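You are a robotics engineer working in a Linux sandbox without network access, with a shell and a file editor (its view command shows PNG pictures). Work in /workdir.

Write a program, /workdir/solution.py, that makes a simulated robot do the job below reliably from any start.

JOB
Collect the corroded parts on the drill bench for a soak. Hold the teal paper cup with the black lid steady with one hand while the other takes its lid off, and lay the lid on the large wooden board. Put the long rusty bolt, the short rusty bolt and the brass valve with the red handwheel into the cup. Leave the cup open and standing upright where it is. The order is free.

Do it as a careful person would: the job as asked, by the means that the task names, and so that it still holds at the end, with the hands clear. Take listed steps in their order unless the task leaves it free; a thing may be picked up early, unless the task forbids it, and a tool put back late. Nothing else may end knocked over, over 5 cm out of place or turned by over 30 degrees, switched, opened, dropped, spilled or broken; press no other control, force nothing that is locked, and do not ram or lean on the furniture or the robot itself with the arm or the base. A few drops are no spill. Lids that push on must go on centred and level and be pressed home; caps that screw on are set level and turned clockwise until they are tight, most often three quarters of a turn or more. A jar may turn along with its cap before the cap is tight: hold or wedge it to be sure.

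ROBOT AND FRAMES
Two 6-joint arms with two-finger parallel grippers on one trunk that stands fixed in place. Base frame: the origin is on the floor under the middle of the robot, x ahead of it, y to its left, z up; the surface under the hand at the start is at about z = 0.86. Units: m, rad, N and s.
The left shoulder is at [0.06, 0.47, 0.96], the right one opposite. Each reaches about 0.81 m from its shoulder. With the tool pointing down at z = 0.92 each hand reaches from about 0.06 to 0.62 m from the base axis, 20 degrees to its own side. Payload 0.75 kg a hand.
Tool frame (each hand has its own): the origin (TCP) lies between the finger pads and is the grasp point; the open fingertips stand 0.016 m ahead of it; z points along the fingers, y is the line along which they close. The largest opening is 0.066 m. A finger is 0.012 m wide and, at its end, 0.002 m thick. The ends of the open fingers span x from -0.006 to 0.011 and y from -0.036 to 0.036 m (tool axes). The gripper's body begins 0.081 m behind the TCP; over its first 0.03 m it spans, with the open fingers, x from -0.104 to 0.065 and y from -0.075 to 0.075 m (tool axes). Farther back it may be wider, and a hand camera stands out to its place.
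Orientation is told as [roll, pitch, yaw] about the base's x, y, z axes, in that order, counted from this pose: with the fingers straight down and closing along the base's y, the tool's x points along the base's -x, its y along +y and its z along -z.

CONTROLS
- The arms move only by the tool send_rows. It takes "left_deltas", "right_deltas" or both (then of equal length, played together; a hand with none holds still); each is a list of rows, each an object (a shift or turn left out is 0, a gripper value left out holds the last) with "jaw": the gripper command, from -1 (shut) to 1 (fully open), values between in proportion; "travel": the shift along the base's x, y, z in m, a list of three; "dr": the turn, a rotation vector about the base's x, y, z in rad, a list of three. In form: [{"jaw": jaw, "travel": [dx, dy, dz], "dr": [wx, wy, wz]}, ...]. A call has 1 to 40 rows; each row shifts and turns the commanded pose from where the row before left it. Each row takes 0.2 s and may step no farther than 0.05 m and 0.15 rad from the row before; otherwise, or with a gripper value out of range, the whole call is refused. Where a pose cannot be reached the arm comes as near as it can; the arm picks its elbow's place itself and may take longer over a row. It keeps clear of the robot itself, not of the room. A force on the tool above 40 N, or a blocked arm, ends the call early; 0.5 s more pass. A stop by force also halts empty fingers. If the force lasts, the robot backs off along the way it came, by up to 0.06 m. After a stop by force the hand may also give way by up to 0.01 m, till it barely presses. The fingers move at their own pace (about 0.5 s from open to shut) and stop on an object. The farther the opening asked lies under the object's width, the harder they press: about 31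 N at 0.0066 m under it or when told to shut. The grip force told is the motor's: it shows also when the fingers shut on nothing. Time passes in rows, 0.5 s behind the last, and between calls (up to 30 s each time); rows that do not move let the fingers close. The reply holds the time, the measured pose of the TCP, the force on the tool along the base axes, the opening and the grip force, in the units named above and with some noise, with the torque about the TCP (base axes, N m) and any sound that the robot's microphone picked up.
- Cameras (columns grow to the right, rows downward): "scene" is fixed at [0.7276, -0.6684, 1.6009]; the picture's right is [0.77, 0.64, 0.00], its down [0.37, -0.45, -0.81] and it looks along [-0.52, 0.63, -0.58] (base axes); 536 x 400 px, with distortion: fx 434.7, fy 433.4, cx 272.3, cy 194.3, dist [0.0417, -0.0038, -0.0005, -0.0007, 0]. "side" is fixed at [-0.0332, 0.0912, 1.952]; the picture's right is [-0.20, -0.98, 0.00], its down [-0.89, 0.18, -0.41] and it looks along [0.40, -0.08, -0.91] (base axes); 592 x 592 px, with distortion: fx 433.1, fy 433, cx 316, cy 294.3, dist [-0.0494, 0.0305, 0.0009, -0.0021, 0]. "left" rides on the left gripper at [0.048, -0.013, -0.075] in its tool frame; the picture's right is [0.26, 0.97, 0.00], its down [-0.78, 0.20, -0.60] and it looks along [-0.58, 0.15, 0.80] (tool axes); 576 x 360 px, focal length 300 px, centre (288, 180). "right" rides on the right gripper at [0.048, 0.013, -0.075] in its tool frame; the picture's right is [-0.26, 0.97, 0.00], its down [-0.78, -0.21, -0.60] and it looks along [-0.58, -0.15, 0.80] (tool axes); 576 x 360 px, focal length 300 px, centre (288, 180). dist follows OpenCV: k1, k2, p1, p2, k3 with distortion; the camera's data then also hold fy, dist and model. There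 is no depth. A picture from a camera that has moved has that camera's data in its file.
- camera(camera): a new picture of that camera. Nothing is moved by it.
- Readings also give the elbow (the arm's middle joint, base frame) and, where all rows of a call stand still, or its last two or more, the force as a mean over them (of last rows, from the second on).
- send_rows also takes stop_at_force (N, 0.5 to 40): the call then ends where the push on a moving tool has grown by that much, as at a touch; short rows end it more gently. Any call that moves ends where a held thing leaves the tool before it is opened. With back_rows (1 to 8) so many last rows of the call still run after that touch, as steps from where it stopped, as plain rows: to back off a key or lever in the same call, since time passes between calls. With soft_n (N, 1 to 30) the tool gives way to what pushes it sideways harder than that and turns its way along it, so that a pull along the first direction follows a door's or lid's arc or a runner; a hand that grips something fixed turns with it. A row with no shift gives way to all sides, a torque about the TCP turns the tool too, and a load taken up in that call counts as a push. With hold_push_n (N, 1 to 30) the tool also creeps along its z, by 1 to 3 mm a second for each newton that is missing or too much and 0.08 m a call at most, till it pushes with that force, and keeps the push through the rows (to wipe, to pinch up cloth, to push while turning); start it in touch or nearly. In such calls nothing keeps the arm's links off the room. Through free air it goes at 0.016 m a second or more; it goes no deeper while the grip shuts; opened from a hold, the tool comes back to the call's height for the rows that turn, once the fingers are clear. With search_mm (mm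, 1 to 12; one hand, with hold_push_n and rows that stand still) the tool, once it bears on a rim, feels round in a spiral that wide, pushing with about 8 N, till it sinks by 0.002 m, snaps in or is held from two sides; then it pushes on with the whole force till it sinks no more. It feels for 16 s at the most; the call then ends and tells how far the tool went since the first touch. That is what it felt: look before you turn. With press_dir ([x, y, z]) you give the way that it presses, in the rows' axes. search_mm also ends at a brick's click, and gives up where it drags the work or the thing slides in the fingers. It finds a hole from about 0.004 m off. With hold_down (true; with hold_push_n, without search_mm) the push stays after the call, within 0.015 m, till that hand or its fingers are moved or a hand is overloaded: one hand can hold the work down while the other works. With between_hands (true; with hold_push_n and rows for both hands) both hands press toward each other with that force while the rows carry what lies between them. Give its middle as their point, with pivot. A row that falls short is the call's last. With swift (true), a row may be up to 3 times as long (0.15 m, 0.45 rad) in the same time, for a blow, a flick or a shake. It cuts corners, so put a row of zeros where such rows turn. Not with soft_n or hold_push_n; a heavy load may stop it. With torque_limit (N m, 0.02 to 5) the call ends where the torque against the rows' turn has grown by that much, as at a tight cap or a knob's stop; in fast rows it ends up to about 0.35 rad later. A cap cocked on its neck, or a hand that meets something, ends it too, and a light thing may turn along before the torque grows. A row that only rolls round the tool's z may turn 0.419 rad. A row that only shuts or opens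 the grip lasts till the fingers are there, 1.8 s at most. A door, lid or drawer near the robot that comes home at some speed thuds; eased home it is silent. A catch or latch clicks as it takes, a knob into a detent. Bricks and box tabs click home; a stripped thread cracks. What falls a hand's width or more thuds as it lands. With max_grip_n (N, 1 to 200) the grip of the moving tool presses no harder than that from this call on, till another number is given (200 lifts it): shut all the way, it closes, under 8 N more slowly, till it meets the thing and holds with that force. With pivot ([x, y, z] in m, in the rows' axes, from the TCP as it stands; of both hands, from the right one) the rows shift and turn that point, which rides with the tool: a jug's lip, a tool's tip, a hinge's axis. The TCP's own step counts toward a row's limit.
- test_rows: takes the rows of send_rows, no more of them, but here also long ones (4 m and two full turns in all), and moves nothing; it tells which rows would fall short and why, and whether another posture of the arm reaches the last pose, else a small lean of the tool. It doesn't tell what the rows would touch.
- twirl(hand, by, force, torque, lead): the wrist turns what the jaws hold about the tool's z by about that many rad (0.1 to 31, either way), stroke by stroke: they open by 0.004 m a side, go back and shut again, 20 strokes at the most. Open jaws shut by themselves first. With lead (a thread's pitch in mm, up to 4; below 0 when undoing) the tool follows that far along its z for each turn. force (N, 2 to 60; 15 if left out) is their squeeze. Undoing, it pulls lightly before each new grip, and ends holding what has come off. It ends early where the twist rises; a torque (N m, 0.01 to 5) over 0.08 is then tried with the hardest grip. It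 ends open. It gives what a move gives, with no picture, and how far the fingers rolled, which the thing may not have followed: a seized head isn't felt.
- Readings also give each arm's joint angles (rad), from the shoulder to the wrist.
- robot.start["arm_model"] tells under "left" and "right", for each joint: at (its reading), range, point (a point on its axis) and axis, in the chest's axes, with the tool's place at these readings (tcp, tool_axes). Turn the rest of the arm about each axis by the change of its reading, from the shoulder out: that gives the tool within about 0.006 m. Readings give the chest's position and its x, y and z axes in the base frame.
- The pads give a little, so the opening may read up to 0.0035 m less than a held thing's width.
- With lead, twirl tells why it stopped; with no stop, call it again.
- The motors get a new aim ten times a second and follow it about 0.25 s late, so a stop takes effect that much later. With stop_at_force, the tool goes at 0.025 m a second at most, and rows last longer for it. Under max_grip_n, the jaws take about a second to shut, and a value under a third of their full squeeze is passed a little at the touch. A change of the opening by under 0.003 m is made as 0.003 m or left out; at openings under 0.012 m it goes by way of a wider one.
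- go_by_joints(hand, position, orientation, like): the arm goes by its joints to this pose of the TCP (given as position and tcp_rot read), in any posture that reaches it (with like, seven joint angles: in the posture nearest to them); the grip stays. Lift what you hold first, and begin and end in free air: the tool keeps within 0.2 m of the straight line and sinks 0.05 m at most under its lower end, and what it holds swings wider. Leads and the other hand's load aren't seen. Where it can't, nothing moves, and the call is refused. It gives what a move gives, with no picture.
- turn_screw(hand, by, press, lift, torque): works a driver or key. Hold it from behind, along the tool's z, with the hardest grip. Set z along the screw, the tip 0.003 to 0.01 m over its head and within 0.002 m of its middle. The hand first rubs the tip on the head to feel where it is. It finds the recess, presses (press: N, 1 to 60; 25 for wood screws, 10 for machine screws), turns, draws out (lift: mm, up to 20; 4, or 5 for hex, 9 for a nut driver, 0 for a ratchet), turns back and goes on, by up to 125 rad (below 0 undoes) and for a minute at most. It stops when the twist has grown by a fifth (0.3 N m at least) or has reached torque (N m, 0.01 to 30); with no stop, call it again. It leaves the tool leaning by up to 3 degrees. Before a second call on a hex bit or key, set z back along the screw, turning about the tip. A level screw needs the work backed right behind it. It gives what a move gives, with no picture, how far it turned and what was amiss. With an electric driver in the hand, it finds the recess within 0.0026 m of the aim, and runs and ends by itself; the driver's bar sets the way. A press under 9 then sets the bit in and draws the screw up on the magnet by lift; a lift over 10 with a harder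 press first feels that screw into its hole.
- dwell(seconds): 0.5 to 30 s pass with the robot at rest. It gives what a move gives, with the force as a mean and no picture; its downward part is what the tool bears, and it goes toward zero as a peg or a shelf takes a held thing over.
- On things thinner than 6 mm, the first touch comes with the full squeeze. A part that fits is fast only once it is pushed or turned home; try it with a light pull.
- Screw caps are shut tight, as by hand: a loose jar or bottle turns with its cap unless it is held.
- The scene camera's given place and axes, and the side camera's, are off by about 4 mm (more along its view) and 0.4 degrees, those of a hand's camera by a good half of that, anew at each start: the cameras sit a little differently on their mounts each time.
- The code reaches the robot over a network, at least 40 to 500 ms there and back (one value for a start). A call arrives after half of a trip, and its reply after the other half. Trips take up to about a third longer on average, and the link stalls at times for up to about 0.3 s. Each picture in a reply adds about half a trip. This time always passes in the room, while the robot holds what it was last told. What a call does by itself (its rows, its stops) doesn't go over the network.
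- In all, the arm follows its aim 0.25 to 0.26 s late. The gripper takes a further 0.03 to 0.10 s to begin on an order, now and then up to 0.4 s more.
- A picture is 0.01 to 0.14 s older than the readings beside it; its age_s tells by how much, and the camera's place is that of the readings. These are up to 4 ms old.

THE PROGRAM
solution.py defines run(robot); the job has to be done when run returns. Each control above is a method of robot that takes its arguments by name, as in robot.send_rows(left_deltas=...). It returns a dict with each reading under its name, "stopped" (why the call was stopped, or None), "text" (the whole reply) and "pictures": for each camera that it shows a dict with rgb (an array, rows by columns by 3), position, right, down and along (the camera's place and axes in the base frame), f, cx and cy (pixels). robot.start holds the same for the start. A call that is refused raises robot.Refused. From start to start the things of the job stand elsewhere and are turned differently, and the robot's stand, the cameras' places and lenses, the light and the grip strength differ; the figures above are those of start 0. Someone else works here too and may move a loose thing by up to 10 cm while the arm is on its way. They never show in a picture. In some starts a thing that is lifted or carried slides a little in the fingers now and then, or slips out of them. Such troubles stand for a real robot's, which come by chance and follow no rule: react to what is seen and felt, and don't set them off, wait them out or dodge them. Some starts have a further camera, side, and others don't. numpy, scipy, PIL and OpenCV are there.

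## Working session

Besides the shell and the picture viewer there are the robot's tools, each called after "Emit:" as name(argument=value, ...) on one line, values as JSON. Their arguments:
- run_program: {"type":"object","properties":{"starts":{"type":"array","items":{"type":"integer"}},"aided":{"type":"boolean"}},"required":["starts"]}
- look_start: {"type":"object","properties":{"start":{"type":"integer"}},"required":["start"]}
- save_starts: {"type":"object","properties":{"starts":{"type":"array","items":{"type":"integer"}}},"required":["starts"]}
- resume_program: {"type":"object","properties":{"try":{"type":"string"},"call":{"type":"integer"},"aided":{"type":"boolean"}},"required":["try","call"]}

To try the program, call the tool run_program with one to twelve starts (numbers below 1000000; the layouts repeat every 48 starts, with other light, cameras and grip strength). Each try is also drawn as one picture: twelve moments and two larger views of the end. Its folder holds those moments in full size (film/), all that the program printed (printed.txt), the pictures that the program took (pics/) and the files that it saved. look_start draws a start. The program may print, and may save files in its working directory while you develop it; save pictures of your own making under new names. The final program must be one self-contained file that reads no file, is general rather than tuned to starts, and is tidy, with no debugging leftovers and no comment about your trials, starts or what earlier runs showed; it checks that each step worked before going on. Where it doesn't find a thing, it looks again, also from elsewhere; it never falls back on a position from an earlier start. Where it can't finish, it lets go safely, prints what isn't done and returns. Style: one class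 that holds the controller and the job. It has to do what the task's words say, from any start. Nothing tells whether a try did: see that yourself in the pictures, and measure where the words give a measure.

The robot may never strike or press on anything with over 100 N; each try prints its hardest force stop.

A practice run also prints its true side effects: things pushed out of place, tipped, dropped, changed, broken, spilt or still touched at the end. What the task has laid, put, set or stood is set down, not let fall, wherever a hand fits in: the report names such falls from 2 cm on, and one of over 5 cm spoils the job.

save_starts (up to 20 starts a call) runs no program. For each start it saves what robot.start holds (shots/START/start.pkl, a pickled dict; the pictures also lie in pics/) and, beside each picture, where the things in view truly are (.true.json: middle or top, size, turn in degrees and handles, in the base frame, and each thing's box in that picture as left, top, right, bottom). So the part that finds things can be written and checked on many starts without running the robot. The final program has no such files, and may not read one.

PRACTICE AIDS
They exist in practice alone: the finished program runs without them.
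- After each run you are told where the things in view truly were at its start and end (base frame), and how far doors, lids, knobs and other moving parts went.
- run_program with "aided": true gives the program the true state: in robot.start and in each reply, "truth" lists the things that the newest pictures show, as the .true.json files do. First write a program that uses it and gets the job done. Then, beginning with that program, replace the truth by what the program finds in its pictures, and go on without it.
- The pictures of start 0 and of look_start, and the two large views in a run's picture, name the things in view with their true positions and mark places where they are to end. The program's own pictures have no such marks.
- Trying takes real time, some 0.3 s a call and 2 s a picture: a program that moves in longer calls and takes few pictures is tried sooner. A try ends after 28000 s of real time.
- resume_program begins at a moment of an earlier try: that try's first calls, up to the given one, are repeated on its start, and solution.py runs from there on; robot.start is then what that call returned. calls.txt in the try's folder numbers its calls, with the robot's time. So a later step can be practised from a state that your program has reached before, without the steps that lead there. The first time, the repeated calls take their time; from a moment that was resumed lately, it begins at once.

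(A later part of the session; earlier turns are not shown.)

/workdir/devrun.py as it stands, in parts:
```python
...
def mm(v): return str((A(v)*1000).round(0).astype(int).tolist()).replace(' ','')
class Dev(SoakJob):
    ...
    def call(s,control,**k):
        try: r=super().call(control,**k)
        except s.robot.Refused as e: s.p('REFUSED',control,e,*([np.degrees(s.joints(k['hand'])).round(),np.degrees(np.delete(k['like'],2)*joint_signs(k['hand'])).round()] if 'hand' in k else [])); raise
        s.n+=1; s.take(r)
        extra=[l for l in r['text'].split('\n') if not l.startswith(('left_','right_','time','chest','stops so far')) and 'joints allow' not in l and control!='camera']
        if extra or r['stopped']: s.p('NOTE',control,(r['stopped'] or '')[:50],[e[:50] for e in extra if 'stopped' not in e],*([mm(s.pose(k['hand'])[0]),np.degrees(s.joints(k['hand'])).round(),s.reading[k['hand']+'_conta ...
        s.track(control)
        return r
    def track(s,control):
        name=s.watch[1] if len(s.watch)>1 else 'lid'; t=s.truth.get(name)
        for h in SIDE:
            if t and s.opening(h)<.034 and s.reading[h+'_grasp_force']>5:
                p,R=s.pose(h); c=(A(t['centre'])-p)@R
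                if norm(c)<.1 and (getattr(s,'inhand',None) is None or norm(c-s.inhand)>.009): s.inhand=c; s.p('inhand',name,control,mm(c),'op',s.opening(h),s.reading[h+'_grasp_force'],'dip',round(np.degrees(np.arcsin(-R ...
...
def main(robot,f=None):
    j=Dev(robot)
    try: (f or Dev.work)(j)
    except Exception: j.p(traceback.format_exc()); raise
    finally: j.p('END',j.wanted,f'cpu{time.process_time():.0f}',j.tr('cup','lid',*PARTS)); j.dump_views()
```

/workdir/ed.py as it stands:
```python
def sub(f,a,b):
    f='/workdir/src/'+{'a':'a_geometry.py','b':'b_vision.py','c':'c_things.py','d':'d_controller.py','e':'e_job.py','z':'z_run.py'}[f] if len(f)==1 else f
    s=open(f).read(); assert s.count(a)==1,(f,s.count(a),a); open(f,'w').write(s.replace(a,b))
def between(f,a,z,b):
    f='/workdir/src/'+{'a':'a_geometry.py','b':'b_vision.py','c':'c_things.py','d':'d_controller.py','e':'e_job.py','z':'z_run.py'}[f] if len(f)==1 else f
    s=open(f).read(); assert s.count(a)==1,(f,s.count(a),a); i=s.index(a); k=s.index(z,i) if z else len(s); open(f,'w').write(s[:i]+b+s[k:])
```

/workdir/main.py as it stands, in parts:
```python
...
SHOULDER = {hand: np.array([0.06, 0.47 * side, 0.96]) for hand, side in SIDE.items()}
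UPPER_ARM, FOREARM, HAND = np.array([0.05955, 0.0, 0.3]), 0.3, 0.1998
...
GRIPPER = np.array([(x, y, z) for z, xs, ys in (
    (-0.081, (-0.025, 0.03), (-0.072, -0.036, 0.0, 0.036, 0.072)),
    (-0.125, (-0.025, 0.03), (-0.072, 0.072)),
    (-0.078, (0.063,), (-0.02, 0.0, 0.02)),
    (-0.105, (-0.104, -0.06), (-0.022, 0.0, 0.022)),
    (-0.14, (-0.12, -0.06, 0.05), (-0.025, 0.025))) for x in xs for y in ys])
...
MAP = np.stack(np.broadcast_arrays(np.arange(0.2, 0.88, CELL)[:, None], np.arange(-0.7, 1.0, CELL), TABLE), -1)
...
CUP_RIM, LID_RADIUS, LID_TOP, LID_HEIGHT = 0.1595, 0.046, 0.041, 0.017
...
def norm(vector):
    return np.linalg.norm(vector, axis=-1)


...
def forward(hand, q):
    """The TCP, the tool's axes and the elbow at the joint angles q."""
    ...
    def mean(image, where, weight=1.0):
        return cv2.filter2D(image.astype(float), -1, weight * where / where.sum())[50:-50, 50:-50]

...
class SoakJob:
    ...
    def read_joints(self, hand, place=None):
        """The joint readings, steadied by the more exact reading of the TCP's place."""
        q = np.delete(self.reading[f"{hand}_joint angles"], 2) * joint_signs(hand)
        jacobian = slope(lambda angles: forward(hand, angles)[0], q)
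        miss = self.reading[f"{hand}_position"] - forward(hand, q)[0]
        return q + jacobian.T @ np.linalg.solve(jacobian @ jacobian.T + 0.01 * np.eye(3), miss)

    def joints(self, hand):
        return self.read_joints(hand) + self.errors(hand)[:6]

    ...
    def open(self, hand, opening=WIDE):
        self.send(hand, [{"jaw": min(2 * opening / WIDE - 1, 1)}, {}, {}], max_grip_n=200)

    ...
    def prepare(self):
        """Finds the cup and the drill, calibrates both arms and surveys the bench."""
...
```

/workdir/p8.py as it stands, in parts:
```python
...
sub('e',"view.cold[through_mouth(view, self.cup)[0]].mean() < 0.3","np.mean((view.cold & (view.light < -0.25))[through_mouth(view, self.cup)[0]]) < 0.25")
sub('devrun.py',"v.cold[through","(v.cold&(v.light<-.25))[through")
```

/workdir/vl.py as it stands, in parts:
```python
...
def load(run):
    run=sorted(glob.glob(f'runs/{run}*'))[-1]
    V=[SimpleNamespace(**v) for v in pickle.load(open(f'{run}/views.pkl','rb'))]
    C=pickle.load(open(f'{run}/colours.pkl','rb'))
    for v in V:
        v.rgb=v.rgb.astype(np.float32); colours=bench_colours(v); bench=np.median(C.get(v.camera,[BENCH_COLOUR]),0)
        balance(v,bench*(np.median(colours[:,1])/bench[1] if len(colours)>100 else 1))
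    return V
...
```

Emit:
resume_program(try="066_start148", call=138, aided=true)

```text
start 148: the program ran to its end; ended at 280 s after 21 calls; force stops 0; side effects: coffee cup is still touched; picture: runs/067_start148/film.png
truly, at the start (base frame, m): paper coffee cup middle [0.474, 0.148, 0.941], turned -112.0 degrees; long rusty bolt middle [0.367, -0.056, 0.868], turned -7.0 degrees; short rusty bolt middle [0.332, -0.148, 0.868], turned 113.0 degrees; tarnished brass valve middle [0.34, -0.31, 0.888], turned 99.0 degrees; drill vise screw middle [0.453, 0.455, 1.07], turned to -0.0 degrees (shut 0.0, open 2520.0); drill vise jaw middle [0.53, 0.455, 1.069], slid to -0.0 (shut 0.0, open 0.028); drill press switch middle [0.52, 0.455, 1.331], turned to -0.0 degrees (shut 0.0, open 50.0); drill press chuck middle [0.585, 0.455, 1.212], turned to 0.0 degrees (shut 0.0, open 360.0); drill press table middle [0.59, 0.455, 1.041], slid to 0.06 (shut 0.0, open 0.08); drill press quill middle [0.585, 0.455, 1.303], slid to -0.0 (shut 0.0, open 0.07); pine block middle [0.499, -0.4, 0.875], turned 0.0 degrees; drill press feed lever middle [0.62, 0.369, 1.33], turned to -0.0 degrees (shut 0.0, open 160.0); cup lid middle [0.474, 0.148, 1.032], turned -112.0 degrees; table crank middle [0.72, 0.383, 1.068], turned to -0.0 degrees (shut -2160.0, open 720.0)
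truly, at the end (base frame, m): paper coffee cup middle [0.475, 0.118, 0.947], turned -110.0 degrees; long rusty bolt middle [0.367, -0.056, 0.868], turned -7.0 degrees; short rusty bolt middle [0.332, -0.148, 0.868], turned 113.0 degrees; tarnished brass valve middle [0.34, -0.31, 0.888], turned 99.0 degrees; cup lid middle [0.606, -0.101, 0.898], turned -174.0 degrees; oak board middle [0.65, -0.1, 0.875], turned 0.0 degrees; drill vise screw middle [0.453, 0.455, 1.07], turned to -0.0 degrees (shut 0.0, open 2520.0); drill vise jaw middle [0.53, 0.455, 1.069], slid to -0.0 (shut 0.0, open 0.028); drill press table middle [0.59, 0.455, 1.041], slid to 0.06 (shut 0.0, open 0.08); table crank middle [0.72, 0.383, 1.068], turned to -0.0 degrees (shut -2160.0, open 720.0); pine block middle [0.499, -0.4, 0.875], turned 0.0 degrees
truly, parts that move: drill vise screw turns from 0 (shut) to 2520 (open) degrees: -0 at the start, -0 to -0 on the way, -0 at the end; drill vise jaw slides from 0 (shut) to 28 (open) mm: -0 at the start, -0 to -0 on the way, -0 at the end; drill press switch turns from 0 (shut) to 50 (open) degrees: -0 at the start, -0 to -0 on the way, -0 at the end; drill press chuck turns from 0 (shut) to 360 (open) degrees: 0 at the start, 0 to 0 on the way, 0 at the end; drill press table slides from 0 (shut) to 80 (open) mm: 60 at the start, 60 to 60 on the way, 60 at the end; drill press quill slides from 0 (shut) to 70 (open) mm: -0 at the start, -0 to -0 on the way, -0 at the end; drill press feed lever turns from 0 (shut) to 160 (open) degrees: -0 at the start, -0 to -0 on the way, -0 at the end; table crank turns from -2160 (shut) to 720 (open) degrees: -0 at the start, -0 to -0 on the way, -0 at the end
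```

```bash
cd /workdir && cat runs/067_start148/log.txt | cut -c1-330; python - <<'E'
import pickle
s=pickle.load(open('/workdir/shots/0/start.pkl','rb')) if __import__('os').path.exists('/workdir/shots/0/start.pkl') else None
print([ (j['range']) for j in s['arm_model']['left']['joints']] if s and 'joints' in s['arm_model']['left'] else s['arm_model']['left'])
E
```

```text
141   249   notice right w0.076
141   249  <look_at([596,-100,890]) view from 138 
141   249 <lid_on_board() True from 138 cup[463,119,941]y-112t0 lid[606,-101,898]y-174t0
142   251     rows 2 sum [-0.  -0.9 -1.5] q [-46.1  21.7 122.4 -25.2 -30.8  15.9] aim [-46.1  22.1 122.5 -24.7 -31.3  15.4] z [449,126,887] F [-2.  1.  8.] ["left joints allow a turn about the tool's z of: [2.793, -3.316]"]
143   252     rows 2 sum [-0.1  0.1 -2.6] q [-46.1  22.  122.4 -24.7 -31.4  15.5] aim [-46.1  22.5 122.6 -24.4 -31.7  15. ] z [449,126,886] F [-2.  3. 11.] ["left joints allow a turn about the tool's z of: [2.793, -3.316]"]
144   253     rows 2 sum [-1.2  0.9 -3.7] q [-46.1  22.1 122.5 -24.7 -31.7  15.4] aim [-46.2  22.7 122.6 -25.1 -31.1  15.7] z [450,126,886] F [-2.  1. 10.] ["left joints allow a turn about the tool's z of: [2.793, -3.316]"]
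145   255     rows 2 sum [-0.8  0.4 -2. ] q [-46.1  22.1 122.4 -25.  -31.7  15.7] aim [-46.2  22.7 122.6 -25.3 -30.6  15.9] z [449,126,886] F [ 0.  1. 11.] ["left joints allow a turn about the tool's z of: [2.793, -3.316]"]
146   257  NOTE send_rows  ['left hand out of reach, approached as far as the a']
146   257     rows 3 sum [0 0 0] q [-46.2  22.1 122.4 -24.9 -31.6  15.7] aim [-46.2  22.7 122.6 -25.3 -30.6  15.9] z [449,126,886] F [ 1. -1.  2.] ["left hand out of reach, approached as far as the arm can: row 1 (row 1: the arm can't take that pose from this posture; short by 0.0 m and 0.052 rad)", "left joints allow a turn abo
147   258     rows 2 sum [ 2.  -2.1 23.1] q [-46.2  22.1 123.6 -22.9 -34.7  13.1] aim [-46.2  20.1 122.6 -25.4 -30.4  16.1] z [448,127,890] F [ 7. -5.  2.] ["left joints allow a turn about the tool's z of: [2.793, -3.316]"]
148   260     rows 4 sum [ 4.9 -2.9  7.1] q [-46.3  22.1 123.2 -24.2 -35.4  14.2] aim [-46.2  19.9 121.4 -26.5 -30.1  17.3] z [451,127,893] F [-5.  6. -2.] ["left joints allow a turn about the tool's z of: [2.793, -3.316]"]
149   262     rows 5 sum [ 4.3 -2.1  6.6] q [-46.3  22.1 122.4 -23.7 -35.6  13.9] aim [-46.   19.8 120.6 -26.5 -30.1  17.3] z [454,123,899] F [-7.  4. -2.] ["left joints allow a turn about the tool's z of: [2.793, -3.316]"]
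150   264     rows 6 sum [1.  1.  1.6] q [-46.1  22.1 122.3 -24.2 -35.2  14.2] aim [-45.8  19.6 120.6 -26.5 -30.1  17.3] z [455,125,899] F [-4.  4. -4.] ["left joints allow a turn about the tool's z of: [2.793, -3.316]"]
151   266     rows 5 sum [0 0 0] q [-46.1  22.1 122.2 -24.2 -35.2  14.2] aim [-45.8  19.6 120.6 -26.5 -30.1  17.3] z [456,124,899] F [-0. -1.  1.] ["left joints allow a turn about the tool's z of: [2.793, -3.316]"]
152   267     rows 1 sum [0 0 0] q [-46.1  22.1 122.2 -24.2 -35.2  14.2] aim [-45.8  19.6 120.6 -26.5 -30.1  17.3] z [456,124,899] F [ 0. -1. -0.] ["left joints allow a turn about the tool's z of: [2.793, -3.316]"]
152   267  closed l [456,124,899] F [ 0. -1. -0.] op 0.0592 11.8 cup[473,115,947]y-111t2 lid[606,-101,898]y-174t0
153   269     rows 5 sum [  4.8  -1.8 -14.5] q [-46.1  24.8 122.1 -21.4 -41.4  10.5] aim [-45.8  23.7 120.7 -22.9 -37.1  12.7] z [460,122,896] F [-9.  7. 10.] ["left joints allow a turn about the tool's z of: [2.793, -3.142]"]
154   271     rows 6 sum [-6.1  7.6 -0.6] q [-46.   24.3 122.8 -22.6 -41.   11.2] aim [-45.9  22.  122.3 -24.5 -35.6  14.3] z [459,126,895] F [ 8. -8. -3.] ["left joints allow a turn about the tool's z of: [2.793, -3.142]"]
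155   273     rows 6 sum [ 2.5 -3.8  7.8] q [-46.2  24.2 122.9 -23.  -41.2  11.9] aim [-46.   21.7 121.6 -24.5 -35.6  14.3] z [459,127,895] F [-3.  4. -2.] ["left joints allow a turn about the tool's z of: [2.793, -3.142]"]
156   275     rows 6 sum [ 2.7 -2.3  6.8] q [-46.2  24.2 122.6 -22.8 -41.3  11.6] aim [-45.9  21.4 121.  -24.5 -35.6  14.3] z [460,125,897] F [-5.  6. -3.] ["left joints allow a turn about the tool's z of: [2.793, -3.142]"]
156   275 <regrip_cup() True from 141 cup[474,118,946]y-110t2 lid[606,-101,898]y-174t0
159   279  sight right True True [471,117,947] [-1.2  1.5] cup[475,118,947]y-110t2
159   279 <calibrate(right,1) True from 156 
159   279 END ['valve', 'long bolt', 'short bolt'] cpu3 cup[475,118,947]y-110t2 lid[606,-101,898]y-174t0 valve[340,-310,888]y99t0 long bolt[367,-56,868]y-7t3 short bolt[332,-148,868]y113t4
{'at': [0.00105, -0.33685, 0.0, 1.58458, -0.00192, 1.90066, -0.00262], 'range': [[-3.05433, 3.05433], [-1.81514, 1.22173], [0.0, 0.0], [0.03491, 3.10669], [-3.05433, 3.05433], [-1.8326, 2.19911], [-3.05433, 3.05433]], 'point': [[0.06, 0.47, -0.048], [0.06, 0.47, 0.0], [0.06, 0.47, 0.0], [0.0171, 0.47, 0.3028], [0.2067, 0.4698, 0.3663], [0.3015, 0.4697, 0.398], [0.3008, 0.4699, 0.2933]], 'axis': [[0.0, 0.0, -1.0], [0.0011, 1.0, 0.0], [0.0, 0.0, 0.0], [0.0011, 1.0, 0.0], [-0.9483, 0.001, -0.3174], [0.0005, 1.0, 0.0018], [0.0069, -0.0018, 1.0]], 'slides': [False, False, False, False, False, False, False], 'tcp': [0.3002, 0.4701, 0.1983], 'tool_axes': [[-1.0, 0.0024, 0.0061], [0.0024, 1.0, 0.0018], [-0.0061, 0.0018, -1.0]]}
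```

```bash
cd /workdir && grep -H "out of reach" runs/*/log.txt | cut -c1-160 | tail -40; python - <<'E'
import pickle,numpy as np
from devrun import *
d=pickle.load(open('/workdir/runs/066_start148/snap138.pkl','rb'))
print(d['reading']['right_position'])
q=np.radians([-46.2,22.7,122.6,-25.3,-30.6,15.9])
p,R,e=forward('left',q); print(p,R,e,p-HAND*R[:,2]); print(p+GRIPPER@R.T)
E
```

```text
runs/014_start16/log.txt:  NOTE ['right hand out of reach, approached as far as the arm can: row 2 (row 2: joint 5 at its end (1 is at the shoulder); short by 0
runs/057_start120/log.txt:246   393   NOTE send_rows  ['right hand out of reach, approached as far as the ']
runs/066_start145/log.txt:118   187   NOTE send_rows  ['right hand out of reach, approached as far as the ']
runs/066_start148/log.txt:146   257  NOTE send_rows  ['left hand out of reach, approached as far as the a']
runs/066_start152/log.txt: 33    55   NOTE send_rows  ['right hand out of reach, approached as far as the ']
runs/066_start152/log.txt: 34    58   NOTE send_rows  ['right hand out of reach, approached as far as the ']
runs/066_start152/log.txt: 35    59   NOTE send_rows  ['right hand out of reach, approached as far as the ']
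runs/066_start152/log.txt: 36    60   NOTE send_rows  ['right hand out of reach, approached as far as the ']
runs/066_start152/log.txt: 38    62   NOTE send_rows  ['right hand out of reach, approached as far as the ']
runs/066_start152/log.txt: 39    63   NOTE send_rows  ['right hand out of reach, approached as far as the ']
runs/066_start152/log.txt: 40    64   NOTE send_rows  ['right hand out of reach, approached as far as the ']
runs/066_start152/log.txt: 41    66   NOTE send_rows  ['right hand out of reach, approached as far as the ']
runs/066_start152/log.txt: 42    66   NOTE send_rows  ['right hand out of reach, approached as far as the ']
runs/066_start152/log.txt: 43    68   NOTE send_rows  ['right hand out of reach, approached as far as the ']
runs/066_start152/log.txt: 44    69   NOTE send_rows  ['right hand out of reach, approached as far as the ']
runs/066_start152/log.txt: 45    70   NOTE send_rows  ['right hand out of reach, approached as far as the ']
runs/066_start152/log.txt: 47    72   NOTE send_rows  ['right hand out of reach, approached as far as the ']
runs/066_start152/log.txt: 48    73   NOTE send_rows  ['right hand out of reach, approached as far as the ']
runs/066_start152/log.txt: 49    74   NOTE send_rows  ['right hand out of reach, approached as far as the ']
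runs/066_start152/log.txt: 51    76   NOTE send_rows  ['right hand out of reach, approached as far as the ']
runs/067_start148/log.txt:146   257  NOTE send_rows  ['left hand out of reach, approached as far as the a']
runs/067_start148/log.txt:146   257     rows 3 sum [0 0 0] q [-46.2  22.1 122.4 -24.9 -31.6  15.7] aim [-46.2  22.7 122.6 -25.3 -30.6  15.9] z [449,126,886] F [
[0.5342, -0.1171, 1.0047]
[0.4478 0.1284 0.8781] [[-0.3762  0.5328  0.758 ]
 [ 0.239   0.8462 -0.4762]
 [-0.8952  0.002  -0.4457]] [0.1782 0.3468 1.2138] [0.2964 0.2235 0.9671]
[[0.3575 0.1    0.9364]
 [0.3766 0.1305 0.9365]
 [0.3958 0.161  0.9366]
 [0.415  0.1914 0.9366]
 [0.4342 0.2219 0.9367]
 [0.3368 0.1132 0.8872]
 [0.356  0.1437 0.8873]
 [0.3751 0.1741 0.8873]
 [0.3943 0.2046 0.8874]
 [0.4135 0.2351 0.8875]
 [0.3241 0.121  0.956 ]
 [0.4008 0.2429 0.9563]
 [0.3034 0.1341 0.9068]
 [0.3801 0.256  0.9071]
 [0.3543 0.1637 0.8564]
 [0.365  0.1806 0.8565]
 [0.3756 0.1975 0.8565]
 [0.3956 0.1349 1.0179]
 [0.4073 0.1535 1.018 ]
 [0.4191 0.1721 1.018 ]
 [0.3791 0.1454 0.9786]
 [0.3908 0.164  0.9786]
 [0.4025 0.1827 0.9786]
 [0.3735 0.1452 1.0479]
 [0.4002 0.1875 1.048 ]
 [0.3509 0.1596 0.9941]
 [0.3776 0.2019 0.9942]
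 [0.3096 0.1858 0.8957]
 [0.3362 0.2282 0.8958]]
```

```bash
cd /workdir && sed -n 1,45p runs/066_start152/log.txt | cut -c1-200; echo; sed -n 26,60p runs/066_start145/log.txt | cut -c1-200; grep -B6 -A6 "out of reach" runs/057_start120/log.txt | cut -c1-200
```

```text
  5     7   sight left True False [336,155,941] [ 0. -0.] cup[331,149,941]y69t0
 11    15   sight left True False [338,154,941] [ 0. -0.] cup[331,149,941]y69t0
 17    25   sight left True False [338,156,941] [ 0. -0.] cup[331,149,941]y69t0
 20    29   sight left True False [338,157,941] [ 0. -0.] cup[331,149,941]y69t0
 20    29  <calibrate(left,4) True from 0 
 25    37  <rest(left) True from 20 
 31    49   sight right True False [336,154,941] [0. 0.] cup[331,149,941]y69t0
 33    55   NOTE send_rows  ['right hand out of reach, approached as far as the ']
 34    58   NOTE send_rows  ['right hand out of reach, approached as far as the ']
 35    59   NOTE send_rows  ['right hand out of reach, approached as far as the ']
 36    60   NOTE send_rows  ['right hand out of reach, approached as far as the ']
 38    62   NOTE send_rows  ['right hand out of reach, approached as far as the ']
 39    63   NOTE send_rows  ['right hand out of reach, approached as far as the ']
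 40    64   NOTE send_rows  ['right hand out of reach, approached as far as the ']
 41    66   NOTE send_rows  ['right hand out of reach, approached as far as the ']
 42    66   NOTE send_rows  ['right hand out of reach, approached as far as the ']
 43    68   NOTE send_rows  ['right hand out of reach, approached as far as the ']
 44    69   NOTE send_rows  ['right hand out of reach, approached as far as the ']
 45    70   NOTE send_rows  ['right hand out of reach, approached as far as the ']
 47    72   NOTE send_rows  ['right hand out of reach, approached as far as the ']
 48    73   NOTE send_rows  ['right hand out of reach, approached as far as the ']
 49    74   NOTE send_rows  ['right hand out of reach, approached as far as the ']
 51    76   NOTE send_rows  ['right hand out of reach, approached as far as the ']
 52    77   NOTE send_rows stopped in row 3 (right hand): the force on the to []
 53    80   NOTE send_rows stopped in row 10 (right hand): the force on the t []
 59    88   sight right True False [335,153,941] [ 0. -0.] cup[331,149,941]y69t0
 64    95   sight right True False [334,152,941] [ 0. -0.] cup[331,149,941]y69t0
 67    99   sight right True False [334,152,941] [ 0. -0.] cup[331,149,941]y69t0
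 67    99  <calibrate(right,4) True from 25 
 67    99  cal left [-0.83  0.12 -0.08  2.76 -0.46 -0.99] [ 2.9 -0.1  3.5] sd [0.2  0.16 0.15 0.07 0.07 0.2 ] [0.3 0.3 0.5]
 67    99  cal right [-0.72 -0.2   0.21  2.92 -1.78  0.6 ] [-0.1 -1.2 -9. ] sd [0.12 0.15 0.18 0.09 0.07 0.26] [0.6 0.6 0.8]
 67    99  notice scene w0.076 v:[-6,-2]1d f0.86m0.05b0.12c0.70 s:[-6,0]3d f0.89m0.10b0.04c0.98
 67    99  notice side w0.080 l:[-1,-6]-0d f0.91m0.09b0.09c0.95
 68    99   notice scene w0.076
 69    99   notice side w0.080
 75   109    notice right w0.080 v:[6,2]3d f0.82m0.09b0.13c0.84
 75   109   <look_at([316,-350]) view from 69 
 79   113    notice right w0.080 v:[8,4]1d f0.53m0.02b0.05c0.35 s:[4,3]0d f0.89m0.10b0.04c0.98
 79   113   <look_at([411,-142]) view from 75 
 82   116    notice right w0.080 v:[7,7]1d f0.57m0.02b0.04c0.27 l:[5,3]1d f0.88m0.09b0.04c0.96 s:[4,4]-1d f0.50m0.04b0.04c0.20
 82   116   <look_at([267,-122]) view from 79 
 82   116  <survey(['valve', 'long bolt', 'short bolt']) True from 67 
 85   120    notice right w0.080
 85   120   <look_at([607,-52,860],0.36) view from 82 
 85   120  <find_board() True from 82 cup[331,149,941]y69t0 lid[331,149,1032]y69t0

 63   101   <look_at([590,144,860],0.36) view from 60 
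 63   101  <find_board() True from 60 cup[295,209,941]y81t0 lid[295,209,1032]y81t0
 63   101 <prepare() True from 0 cup[295,209,941]y81t0 lid[295,209,1032]y81t0
 63   101 drill [530,670,0,570,820,0] [0.54, 0.705, 1.041]
 71   113   sight left True False [305,208,941] [-0.  -0.1] cup[295,209,941]y81t0
 73   117   sight left True False [305,208,941] [-0.  -0.1] cup[295,209,941]y81t0
 76   121   sight left True False [305,208,941] [-0.  -0.1] cup[295,209,941]y81t0
 79   127   closed l [294,210,888] F [-2.  5.  6.] op 0.0585 11.3 cup[296,206,941]y80t0 lid[296,206,1032]y80t0
 81   130  <hold_cup() True from 63 cup[296,206,941]y81t0 lid[296,206,1032]y81t0
 86   136   sight right True False [307,204,941] [-0.2  0. ] cup[296,205,941]y80t0
 96   152   NOTE send_rows  ['heard: pop']
101   162   inhand lid send_rows [-6,0,7] op 0.0154 10.3 dip 13 xup 0.02 t 13
102   163   closed r [304,180,1050] F [ -8. -16.   1.] op 0.0154 9.7 cup[295,205,941]y80t0 lid[299,187,1048]y70t13
103   166  <take_lid(0) True from 81 cup[295,205,941]y80t0 lid[297,177,1084]y70t14
103   166  <lay_lid(0.89) False from 103 cup[295,205,941]y80t0 lid[297,177,1084]y70t14
103   166  <lay_lid(0.89) False from 103 cup[295,205,941]y80t0 lid[297,177,1084]y70t14
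103   166  <lay_lid(0.89) False from 103 cup[295,205,941]y80t0 lid[297,177,1084]y70t14
103   166  <lay_lid(0.89) False from 103 cup[295,205,941]y80t0 lid[297,177,1084]y70t14
103   166   OFFBENCH [294,191,1181]
104   168   OFFBENCH [295,191,1180]
107   172   inhand lid go_by_joints [3,3,-1] op 0.0154 10.3 dip 26 xup -0.0 t 26
109   173   notice scene w0.080
110   173   notice side w0.080
111   173   notice right w0.080
118   187   NOTE send_rows  ['right hand out of reach, approached as far as the ']
120   193  <lay_lid(0.86) True from 103 cup[295,205,941]y80t0 lid[438,-297,941]y-11t24
120   193 <open_cup() True from 63 cup[295,205,941]y80t0 lid[438,-297,941]y-11t24
124   198   notice right w0.080 s:[8,-3]-1d f0.91m0.02b0.09c0.20
124   198  <look_at([512,-292,860]) view from 120 
127   202   notice right w0.080 s:[8,-1]-1d f0.65m0.00b0.09c0.20
127   202  <look_at([512,-292,860]) view from 124 
130   205   notice right w0.080 s:[7,-3]-2d f0.90m0.01b0.09c0.20
130   205  <look_at([512,-292,860]) view from 127 
133   209   notice right w0.080 s:[6,-2]-1d f0.88m0.00b0.21c0.20
133   209  <look_at([512,-292,860]) view from 130 
233   370   notice right w0.078 s:[3,-3]0d f0.94m0.02b0.07c0.35
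238   376   notice right w0.078 s:[3,-3]-1d f0.89m0.08b0.06c0.20
241   382   inhand short bolt send_rows [-9,-2,7] op 0.0109 29.2 dip 90 xup -0.0 t 3
242   383   closed r [419,-62,875] F [5. 4. 7.] op 0.0109 29.8 cup[418,142,941]y-170t0 short bolt[410,-59,868]y-8t3
244   387  <pick(right,short bolt) {end=3.14 roll=0.00 tilt=0.00 lean=0.00} from 229 cup[418,142,941]y-170t0 short bolt[418,-79,974]y-7t3
245   390   REFUSED go_by_joints it found no way there; nothing moved [  51.   30.   62.  -18.   34. -136.] [  57.   21.   75.  -38.  -22. -142.]
246   393   NOTE send_rows  ['right hand out of reach, approached as far as the ']
251   398   hover short bolt 0 dip 0.0 q [ 75. -39. -23.] F 9.0
254   403   NOTE send_rows  ['heard: thud']
255   406  <put_in_cup({end=3.14 roll=0.00 tilt=0.00 lean=0.00}) True from 244 cup[418,142,941]y-169t0 short bolt[401,137,905]y-172t90
256   407  <free_from_part() True from 255 cup[418,142,941]y-169t0 short bolt[401,137,905]y-174t90
261   414    notice right w0.078
261   414   <look_at([420,139,942],0.24) view from 256 
```

```bash
cd /workdir && python - <<'E'
from ed import *
sub('devrun.py',"        s.track(control)\n","        s.track(control)\n        for l in r['text'].split('\\n'):\n            if 'out of reach' in l:\n                h=l.split()[0]; s.p('REACH',l[l.index('can:')+4:][:200],'q',np.degrees(s.read_joints(h)).round(),'aim',np.degrees(s.aim[h]).round(),'rows',len(k.get(h+'_deltas',[])))\n")
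E
cat > solution.py <<'E'
import sys; sys.path.insert(0,'/workdir')
from exp import *
def f(j):
    g0=j.go_by_joints
    def g(h,q):
        j.p('gbj',h,np.degrees(j.joints(h)).round(),np.degrees(q).round())
        if j.n>36: raise SystemExit
        return g0(h,q)
    j.go_by_joints=g
    try: j.prepare()
    except SystemExit: pass
def run(robot): main(robot,f)
E
```

```text
(no output)
```

Emit:
run_program(starts=[152], aided=true)

```text
start 152: the program ran to its end; ended at 60 s after 37 calls; force stops 0; side effects: none; picture: runs/068_start152/film.png
truly, at the start (base frame, m): paper coffee cup middle [0.331, 0.149, 0.941], turned 69.0 degrees; long rusty bolt middle [0.268, -0.116, 0.868], turned 60.0 degrees; short rusty bolt middle [0.417, -0.142, 0.868], turned 11.0 degrees; tarnished brass valve middle [0.322, -0.348, 0.888], turned 16.0 degrees; drill vise screw middle [0.403, 0.505, 1.07], turned to -0.0 degrees (shut 0.0, open 2520.0); drill vise jaw middle [0.48, 0.505, 1.069], slid to -0.0 (shut 0.0, open 0.028); drill press chuck middle [0.535, 0.505, 1.212], turned to 0.0 degrees (shut 0.0, open 360.0); drill press table middle [0.54, 0.505, 1.041], slid to 0.06 (shut 0.0, open 0.08); drill press quill middle [0.535, 0.505, 1.303], slid to -0.0 (shut 0.0, open 0.07); drill press feed lever middle [0.57, 0.419, 1.33], turned to -0.0 degrees (shut 0.0, open 160.0); cup lid middle [0.331, 0.149, 1.032], turned 69.0 degrees; table crank middle [0.67, 0.433, 1.068], turned to -0.0 degrees (shut -2160.0, open 720.0)
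truly, at the end (base frame, m): paper coffee cup middle [0.331, 0.149, 0.941], turned 69.0 degrees; long rusty bolt middle [0.268, -0.116, 0.868], turned 60.0 degrees; short rusty bolt middle [0.417, -0.142, 0.868], turned 11.0 degrees; tarnished brass valve middle [0.322, -0.348, 0.888], turned 16.0 degrees; drill vise screw middle [0.403, 0.505, 1.07], turned to -0.0 degrees (shut 0.0, open 2520.0); cup lid middle [0.331, 0.149, 1.032], turned 69.0 degrees; drill press switch middle [0.47, 0.505, 1.331], turned to -0.0 degrees (shut 0.0, open 50.0); drill vise jaw middle [0.48, 0.505, 1.069], slid to -0.0 (shut 0.0, open 0.028); drill press chuck middle [0.535, 0.505, 1.212], turned to 0.0 degrees (shut 0.0, open 360.0); drill press feed lever middle [0.57, 0.419, 1.33], turned to -0.0 degrees (shut 0.0, open 160.0); drill press quill middle [0.535, 0.505, 1.303], slid to -0.0 (shut 0.0, open 0.07); drill press table middle [0.54, 0.505, 1.041], slid to 0.06 (shut 0.0, open 0.08)
truly, parts that move: drill vise screw turns from 0 (shut) to 2520 (open) degrees: -0 at the start, -0 to -0 on the way, -0 at the end; drill vise jaw slides from 0 (shut) to 28 (open) mm: -0 at the start, -0 to -0 on the way, -0 at the end; drill press chuck turns from 0 (shut) to 360 (open) degrees: 0 at the start, 0 to 0 on the way, 0 at the end; drill press table slides from 0 (shut) to 80 (open) mm: 60 at the start, 60 to 60 on the way, 60 at the end; drill press quill slides from 0 (shut) to 70 (open) mm: -0 at the start, -0 to -0 on the way, -0 at the end; drill press feed lever turns from 0 (shut) to 160 (open) degrees: -0 at the start, -0 to -0 on the way, -0 at the end; table crank turns from -2160 (shut) to 720 (open) degrees: -0 at the start, -0 to -0 on the way, -0 at the end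; drill press switch turns from 0 (shut) to 50 (open) degrees: -0 at the start, -0 to -0 on the way, -0 at the end
```

```bash
cd /workdir && tail -22 runs/068_start152/log.txt | cut -c1-330
```

```text
 22    31   gbj left [ -69.  -31.  133. -147.  -32.   25.] [ -52.  -33.  124. -110.    3.   19.]
 23    33   gbj left [ -52.  -33.  125. -110.    3.   19.] [-35. -35. 115. -73.  39.  13.]
 24    34   gbj left [-35. -35. 116. -73.  38.  12.] [-17. -38. 106. -37.  74.   6.]
 25    36   gbj left [-17. -38. 107. -37.  74.   6.] [  0. -40.  97.   0. 109.   0.]
 27    39  <rest(left) True from 22 
 27    39   gbj right [ 60.  14.  41.  -0. 125.  59.] [ 53.  10.  52.  25. 104.  46.]
 28    42   gbj right [ 53.   9.  52.  25. 104.  47.] [47.  5. 62. 51. 84. 34.]
 29    44   gbj right [47.  4. 62. 51. 84. 34.] [47. 22. 54. 51. 84. 34.]
 30    47   gbj right [47. 21. 55. 51. 83. 33.] [47. 40. 45. 51. 84. 34.]
 33    50   sight right True False [337,154,941] [0. 0.] cup[331,149,941]y69t0
 33    50   gbj right [46. 38. 47. 54. 82. 34.] [59. 35. 49. 79. 27. 73.]
 34    54   gbj right [60. 33. 51. 78. 26. 75.] [ 73.  31.  51. 104. -27. 112.]
 35    56   NOTE send_rows  ['right hand out of reach, approached as far as the ']
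 35    56   REACH  row 6 (row 6: the arm can't take that pose from this posture; short by 0.002 m and 0.052 rad) q [ 67.  32.  52.  68.   2. 111.] aim [ 74.  29.  51. 102. -26. 111.] rows 12
 35    56   gbj right [ 66.  31.  52.  71.   1. 112.] [ 86.  28.  53. 129. -81. 151.]
 36    59   NOTE send_rows  ['right hand out of reach, approached as far as the ']
 36    59   REACH  row 8 (row 8: the arm can't take that pose from this posture; short by 0.005 m and 0.105 rad) q [ 67.  32.  49. 105.   5.  67.] aim [ 88.  26.  54. 127. -81. 150.] rows 19
 36    59   gbj right [ 66.  32.  49. 108.   4.  69.] [ 76.  34.  51. 119. -39. 110.]
 37    60   NOTE send_rows  ['right hand out of reach, approached as far as the ']
 37    60   REACH  row 3 (row 3: the arm is stretched; short by 0.014 m and 0.122 rad) q [ 63.  47.  15.  49.  26. 118.] aim [ 78.  34.  52. 117. -39. 110.] rows 22
 37    60   gbj right [ 62.  46.  15.  52.  25. 119.] [ 86.  36.  53. 129. -81. 151.]
 37    60 END ['valve', 'long bolt', 'short bolt'] cpu10 cup[331,149,941]y69t0 lid[331,149,1032]y69t0 valve[322,-348,888]y16t0 long bolt[268,-116,868]y60t3 short bolt[417,-142,868]y11t4
```

```bash
cd /workdir && ls shots | wc -l && python - <<'E'
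import json,glob,numpy as np,os
rows={}
for d in glob.glob('shots/*'):
    n=int(os.path.basename(d)); T={}
    for f in glob.glob(d+'/pics/*.true.json')+glob.glob(d+'/*.true.json'):
        j=json.load(open(f))
        for t in (j if isinstance(j,list) else j.get('things',j.get('truth',[]))): T[t['name']]=t
    rows.setdefault(n%48,(n,T))
for k in sorted(rows):
    n,T=rows[k]
    g=lambda nm: (np.array(T[nm]['centre'][:2])*1000).round().astype(int).tolist()+[round(T[nm]['yaw'])] if nm in T else None
    b=g('oak board'); c=g('paper coffee cup')
    print(k,n,'cup',c,'board',b,'reachB',round(np.hypot(b[0]-60,b[1]+470)) if b else None,'reachC',round(np.hypot(c[0]-60,c[1]+470)) if c else None)
E
ls runs | grep -oE "start[0-9]+" | sed 's/start//' | sort -n | uniq | tr '\n' ' '
```

```text
48
0 0 cup [369, 180, -114] board None reachB None reachC 720
1 1 cup [295, 209, 81] board None reachB None reachC 719
2 2 cup [338, 60, 4] board None reachB None reachC 598
3 3 cup [325, 34, 58] board None reachB None reachC 569
4 4 cup [474, 148, -112] board None reachB None reachC 744
5 5 cup [284, 193, 22] board None reachB None reachC 700
6 6 cup [383, 197, 81] board None reachB None reachC 741
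7 7 cup [453, 87, -113] board None reachB None reachC 682
8 8 cup [331, 149, 69] board None reachB None reachC 676
9 9 cup [334, 154, 84] board None reachB None reachC 682
10 10 cup [452, 321, 45] board None reachB None reachC 883
11 11 cup [394, 173, 61] board None reachB None reachC 725
12 12 cup [433, 124, 79] board None reachB None reachC 701
13 13 cup [462, 101, -70] board None reachB None reachC 698
14 14 cup [322, 165, -44] board None reachB None reachC 687
15 15 cup [400, 127, 172] board None reachB None reachC 687
16 16 cup [339, 50, 71] board None reachB None reachC 590
17 17 cup [519, 320, 136] board None reachB None reachC 914
18 18 cup [382, -5, 170] board None reachB None reachC 566
19 19 cup [330, 44, 94] board None reachB None reachC 581
20 20 cup [468, 200, -2] board None reachB None reachC 784
21 21 cup [457, 118, 144] board None reachB None reachC 709
22 22 cup [382, 164, -13] board None reachB None reachC 711
23 23 cup [436, 83, -94] board None reachB None reachC 669
24 24 cup [449, 188, -171] board None reachB None reachC 764
25 25 cup [430, 92, 125] board None reachB None reachC 673
26 26 cup [406, 306, 52] board None reachB None reachC 850
27 27 cup [447, 93, 80] board None reachB None reachC 683
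28 28 cup [479, 121, -74] board None reachB None reachC 724
29 29 cup [498, 135, 93] board None reachB None reachC 747
30 30 cup [386, 49, -86] board None reachB None reachC 613
31 31 cup [364, 167, -67] board None reachB None reachC 706
32 32 cup [431, 272, -120] board None reachB None reachC 830
33 33 cup [466, 124, 17] board None reachB None reachC 719
34 34 cup [353, 181, 110] board None reachB None reachC 714
35 35 cup [389, 121, 108] board None reachB None reachC 676
36 36 cup [438, 166, 171] board None reachB None reachC 740
37 37 cup [433, 378, -97] board None reachB None reachC 926
38 38 cup [296, 85, -160] board None reachB None reachC 603
39 39 cup [438, 352, -137] board None reachB None reachC 905
40 40 cup [419, 65, -58] board None reachB None reachC 644
41 41 cup [381, 168, 83] board None reachB None reachC 714
42 42 cup [357, 129, -51] board None reachB None reachC 669
43 43 cup [386, 99, -115] board None reachB None reachC 656
44 44 cup [394, 248, 157] board None reachB None reachC 792
45 45 cup [352, 28, -80] board None reachB None reachC 577
46 46 cup [377, 189, -51] board None reachB None reachC 731
47 47 cup [322, 215, 86] board None reachB None reachC 733
0 1 2 3 16 17 18 19 100 101 102 103 104 105 106 107 108 109 110 111 113 116 117 118 119 120 121 122 123 124 125 126 127 128 129 130 131 132 133 134 135 136 137 138 139 140 141 142 143 144 145 146 147 148 149 150 151 152 153 154 155 
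```

View /workdir/runs/066_start145/pics/000_scene.png

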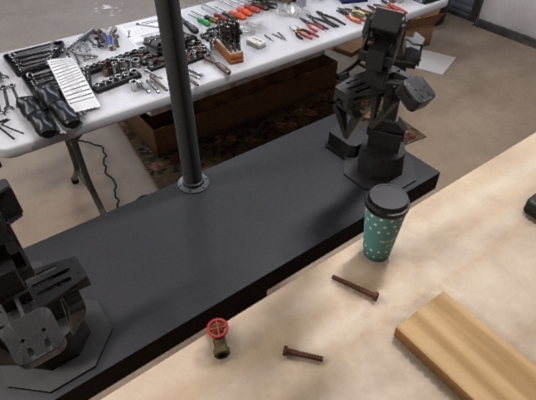

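```bash
cd /workdir && cat > t70.py <<'E'
import glob,pickle,re,numpy as np
from devrun import *
seen={}
for d in sorted(glob.glob('runs/0[4-6]*_start*')):
    n=int(d.split('start')[1])
    try: s=pickle.load(open(d+'/prep.pkl','rb'))
    except Exception: continue
    b=s.get('board'); t=s['truth'].get('board')
    if b is None: continue
    m=MAP[b>0].mean(0); 
    seen[n%48]=(d,mm(m[:2]),t and (mm(t['centre'][:2]),t['yaw']),round(1000*norm(MAP[b>LID_RADIUS+.012][:,:2]-SHOULDER['right'][:2]).min()),round(1000*norm(MAP[b>LID_RADIUS+.012][:,:2]-SHOULDER['left'][:2]).min()),round(s['edge'],3))
for k in sorted(seen): print(k,*seen[k])
E
python t70.py
```

```text
Traceback (most recent call last):
  File "/workdir/t70.py", line 11, in <module>
    seen[n%48]=(d,mm(m[:2]),t and (mm(t['centre'][:2]),t['yaw']),round(1000*norm(MAP[b>LID_RADIUS+.012][:,:2]-SHOULDER['right'][:2]).min()),round(1000*norm(MAP[b>LID_RADIUS+.012][:,:2]-SHOULDER['left'][:2]).min()),round(s['edge'],3))
                                                                                                                                                                                                                            ~^^^^^^^^
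KeyError: 'edge'
```

```bash
cd /workdir && sed -i "s/round(s\['edge'\],3)/round(s.get('edge',0),3)/" t70.py && python t70.py
```

```text
0 runs/066_start144 [652,-104] ('[650,-100]', 0.0) 630 765 0.3
1 runs/066_start145 [608,148] ('[600,150]', 0.0) 770 569 0.247
2 runs/066_start146 [648,-204] ('[650,-200]', 0.0) 577 839 0.3
3 runs/066_start147 [600,-100] ('[600,-100]', 0.0) 590 728 0.24
4 runs/066_start148 [644,-104] ('[650,-100]', 0.0) 624 760 0.29
5 runs/066_start149 [600,-44] ('[600,-50]', 0.0) 625 686 0.24
6 runs/066_start150 [652,0] ('[650,0]', 0.0) 693 693 0.3
7 runs/066_start151 [656,-104] ('[650,-100]', 0.0) 633 768 0.29
8 runs/066_start152 [604,-48] ('[600,-50]', 0.0) 626 692 0.24
9 runs/066_start153 [652,0] ('[650,0]', 0.0) 693 693 0.3
10 runs/066_start154 [652,92] ('[650,100]', 0.0) 757 637 0.3
11 runs/066_start155 [696,44] ('[700,50]', 0.0) 755 701 0.35
12 runs/058_start108 [604,-52] ('[600,-50]', 0.0) 623 695 0.25
13 runs/058_start109 [648,-52] ('[650,-50]', 0.0) 657 726 0.3
14 runs/058_start110 [600,148] ('[600,150]', 0.0) 765 563 0.237
15 runs/058_start111 [604,8] ('[600,0]', 0.0) 663 652 0.24
17 runs/053_start113 [604,-52] ('[600,-50]', 0.0) 623 695 0.25
20 runs/056_start116 [604,-52] ('[600,-50]', 0.0) 623 695 0.25
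21 runs/058_start117 [652,-104] ('[650,-100]', 0.0) 630 765 0.3
22 runs/058_start118 [652,-64] ('[650,-50]', 0.0) 653 737 0.307
23 runs/058_start119 [652,-108] ('[650,-100]', 0.0) 628 768 0.297
24 runs/057_start120 [600,-152] ('[600,-150]', 0.0) 560 768 0.252
25 runs/058_start121 [600,-248] ('[600,-250]', 0.0) 515 846 0.245
26 runs/057_start122 [596,-108] ('[600,-100]', 0.0) 582 731 0.25
27 runs/056_start123 [600,-52] ('[600,-50]', 0.0) 620 692 0.25
28 runs/056_start124 [652,-48] ('[650,-50]', 0.0) 663 726 0.295
29 runs/058_start125 [600,-52] ('[600,-50]', 0.0) 620 692 0.245
30 runs/064_start126 [596,-104] ('[600,-100]', 0.0) 584 728 0.24
31 runs/061_start127 [656,-96] ('[650,-100]', 0.0) 638 762 0.305
32 runs/057_start128 [596,-48] ('[600,-50]', 0.0) 620 686 0.24
33 runs/061_start129 [648,-204] ('[650,-200]', 0.0) 577 839 0.29
34 runs/061_start130 [608,-48] ('[600,-50]', 0.0) 629 695 0.245
35 runs/056_start131 [648,-192] ('[650,-200]', 0.0) 582 829 0.285
36 runs/055_start132 [704,-48] ('[700,-50]', 0.0) 705 764 0.35
37 runs/056_start133 [600,-8] ('[600,0]', 0.0) 649 660 0.25
38 runs/061_start134 [604,-48] ('[600,-50]', 0.0) 626 692 0.24
39 runs/057_start135 [652,-44] ('[650,-50]', 0.0) 665 723 0.295
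40 runs/064_start136 [648,-48] ('[650,-50]', 0.0) 660 723 0.29
41 runs/061_start137 [596,-252] ('[600,-250]', 0.0) 510 847 0.24
42 runs/064_start138 [596,-56] ('[600,-50]', 0.0) 614 692 0.245
43 runs/061_start139 [656,-56] ('[650,-50]', 0.0) 661 734 0.3
44 runs/057_start140 [596,-152] ('[600,-150]', 0.0) 557 766 0.243
45 runs/064_start141 [600,-52] ('[600,-50]', 0.0) 620 692 0.247
46 runs/057_start142 [596,-152] ('[600,-150]', 0.0) 557 766 0.24
47 runs/057_start143 [604,-148] ('[600,-150]', 0.0) 566 767 0.24
```

```bash
cd /workdir && for r in runs/05[3-9]* runs/06*; do l=$(grep "inhand lid" $r/log.txt | sed -E 's/.*(\[[-0-9,]*\]) op.*dip ([-0-9]*).*t ([0-9]*)/\1d\2t\3/' | tr '\n' ' '); [ -n "$l" ] && echo -n "${r:5:3}_${r:14} $l| "; done | fold -w 220; ls runs/066_start145/pics | tr '\n' ' ' | sed 's/[0-9]*_[a-z]*.json//g'; sed -n 81,104p runs/066_start145/calls.txt | tr '\n' ';'
```

```text
053_102 [4,1,21]d13t12 | 053_103 [5,-1,27]d12t13 [-3,4,28]d10t111 | 053_106 [-6,2,50]d13t17 | 053_113 [9,-1,11]d13t13 | 055_104 [2,1,2]d13t14 | 055_107 [-2,-1,48]d13t12 | 055_124 [7,8,46]d12t25 | 055_131 [4,8,41]d12t23 |
 055_132 [1,1,20]d12t12 | 056_116 [-1,1,41]d12t12 | 056_120 [2,-1,44]d13t13 | 056_123 [-3,2,25]d13t13 | 056_124 [7,5,42]d13t18 | 056_131 [-13,1,14]d13t13 | 056_133 [5,1,45]d13t13 | 057_108 [-6,6,48]d12t20 | 057_120 [-5,2
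,48]d12t18 | 057_122 [3,1,46]d13t12 | 057_128 [6,1,45]d13t14 | 057_135 [-13,0,31]d13t13 | 057_140 [-3,0,44]d13t12 | 057_142 [-4,-1,40]d12t11 | 057_143 [-2,1,42]d13t13 | 058_108 [-1,1,42]d13t14 | 058_109 [-3,5,46]d13t20 |
 058_110 [-13,-1,15]d13t13 | 058_111 [3,2,20]d12t12 | 058_117 [-3,0,49]d13t11 | 058_118 [-8,-1,34]d13t12 | 058_119 [-6,1,42]d13t13 | 058_121 [5,2,44]d13t16 | 058_125 [0,0,27]d12t12 | 061_126 [10,6,49]d12t23 | 061_127 [0,
1,35]d13t12 [8,4,30]d26t26 | 061_129 [-7,-1,24]d13t14 | 061_130 [-10,1,35]d13t13 | 061_134 [-6,1,18]d13t12 | 061_136 [-1,-4,46]d13t19 | 061_137 [4,0,23]d13t11 [2,-3,35]d26t26 | 061_138 [5,0,48]d13t14 [3,-3,58]d18t19 | 06
1_139 [-11,5,49]d12t20 [3,-5,48]d12t119 [5,11,46]d29t123 [-10,7,42]d20t27 | 061_141 [-4,3,41]d13t15 | 064_126 [6,1,46]d12t13 | 064_136 [-2,-5,45]d12t21 | 064_138 [2,4,52]d13t19 | 064_141 [-5,1,20]d12t13 | 066_144 [-3,3,4
7]d13t18 | 066_145 [-6,0,7]d13t13 [3,3,-1]d26t26 | 066_146 [4,0,49]d13t12 | 066_147 [4,4,45]d13t19 | 066_148 [-9,-5,49]d12t19 | 066_149 [0,1,39]d12t12 | 066_150 [5,1,41]d13t12 | 066_151 [-6,1,46]d12t12 | 066_152 [1,3,41]
d13t15 | 066_153 [0,9,50]d12t26 | 066_154 [-7,2,51]d12t19 | 066_155 [-2,5,51]d12t21 |  000_left.png  000_right.png  000_scene.png  000_side.png  008_left.png  015_left.png  023_left.png  029_left.png  042_right.png  048_right.png  054_right.png  058_right.png  059_scene.png  060_side.png  066_right.png  071_right.png  075_right.png  079_right.png  088_left.png  091_left.png  095_left.png  107_right.png  134_scene.png  135_side.png  136_right.png  151_right.png  154_right.png  158_right.png  161_right.png  182_right.png  190_right.png  193_right.png  208_right.png  223_scene.png grep: runs/054_start105/log.txt: No such file or directory
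sed: can't read runs/066_start145/calls.txt: No such file or directory
```

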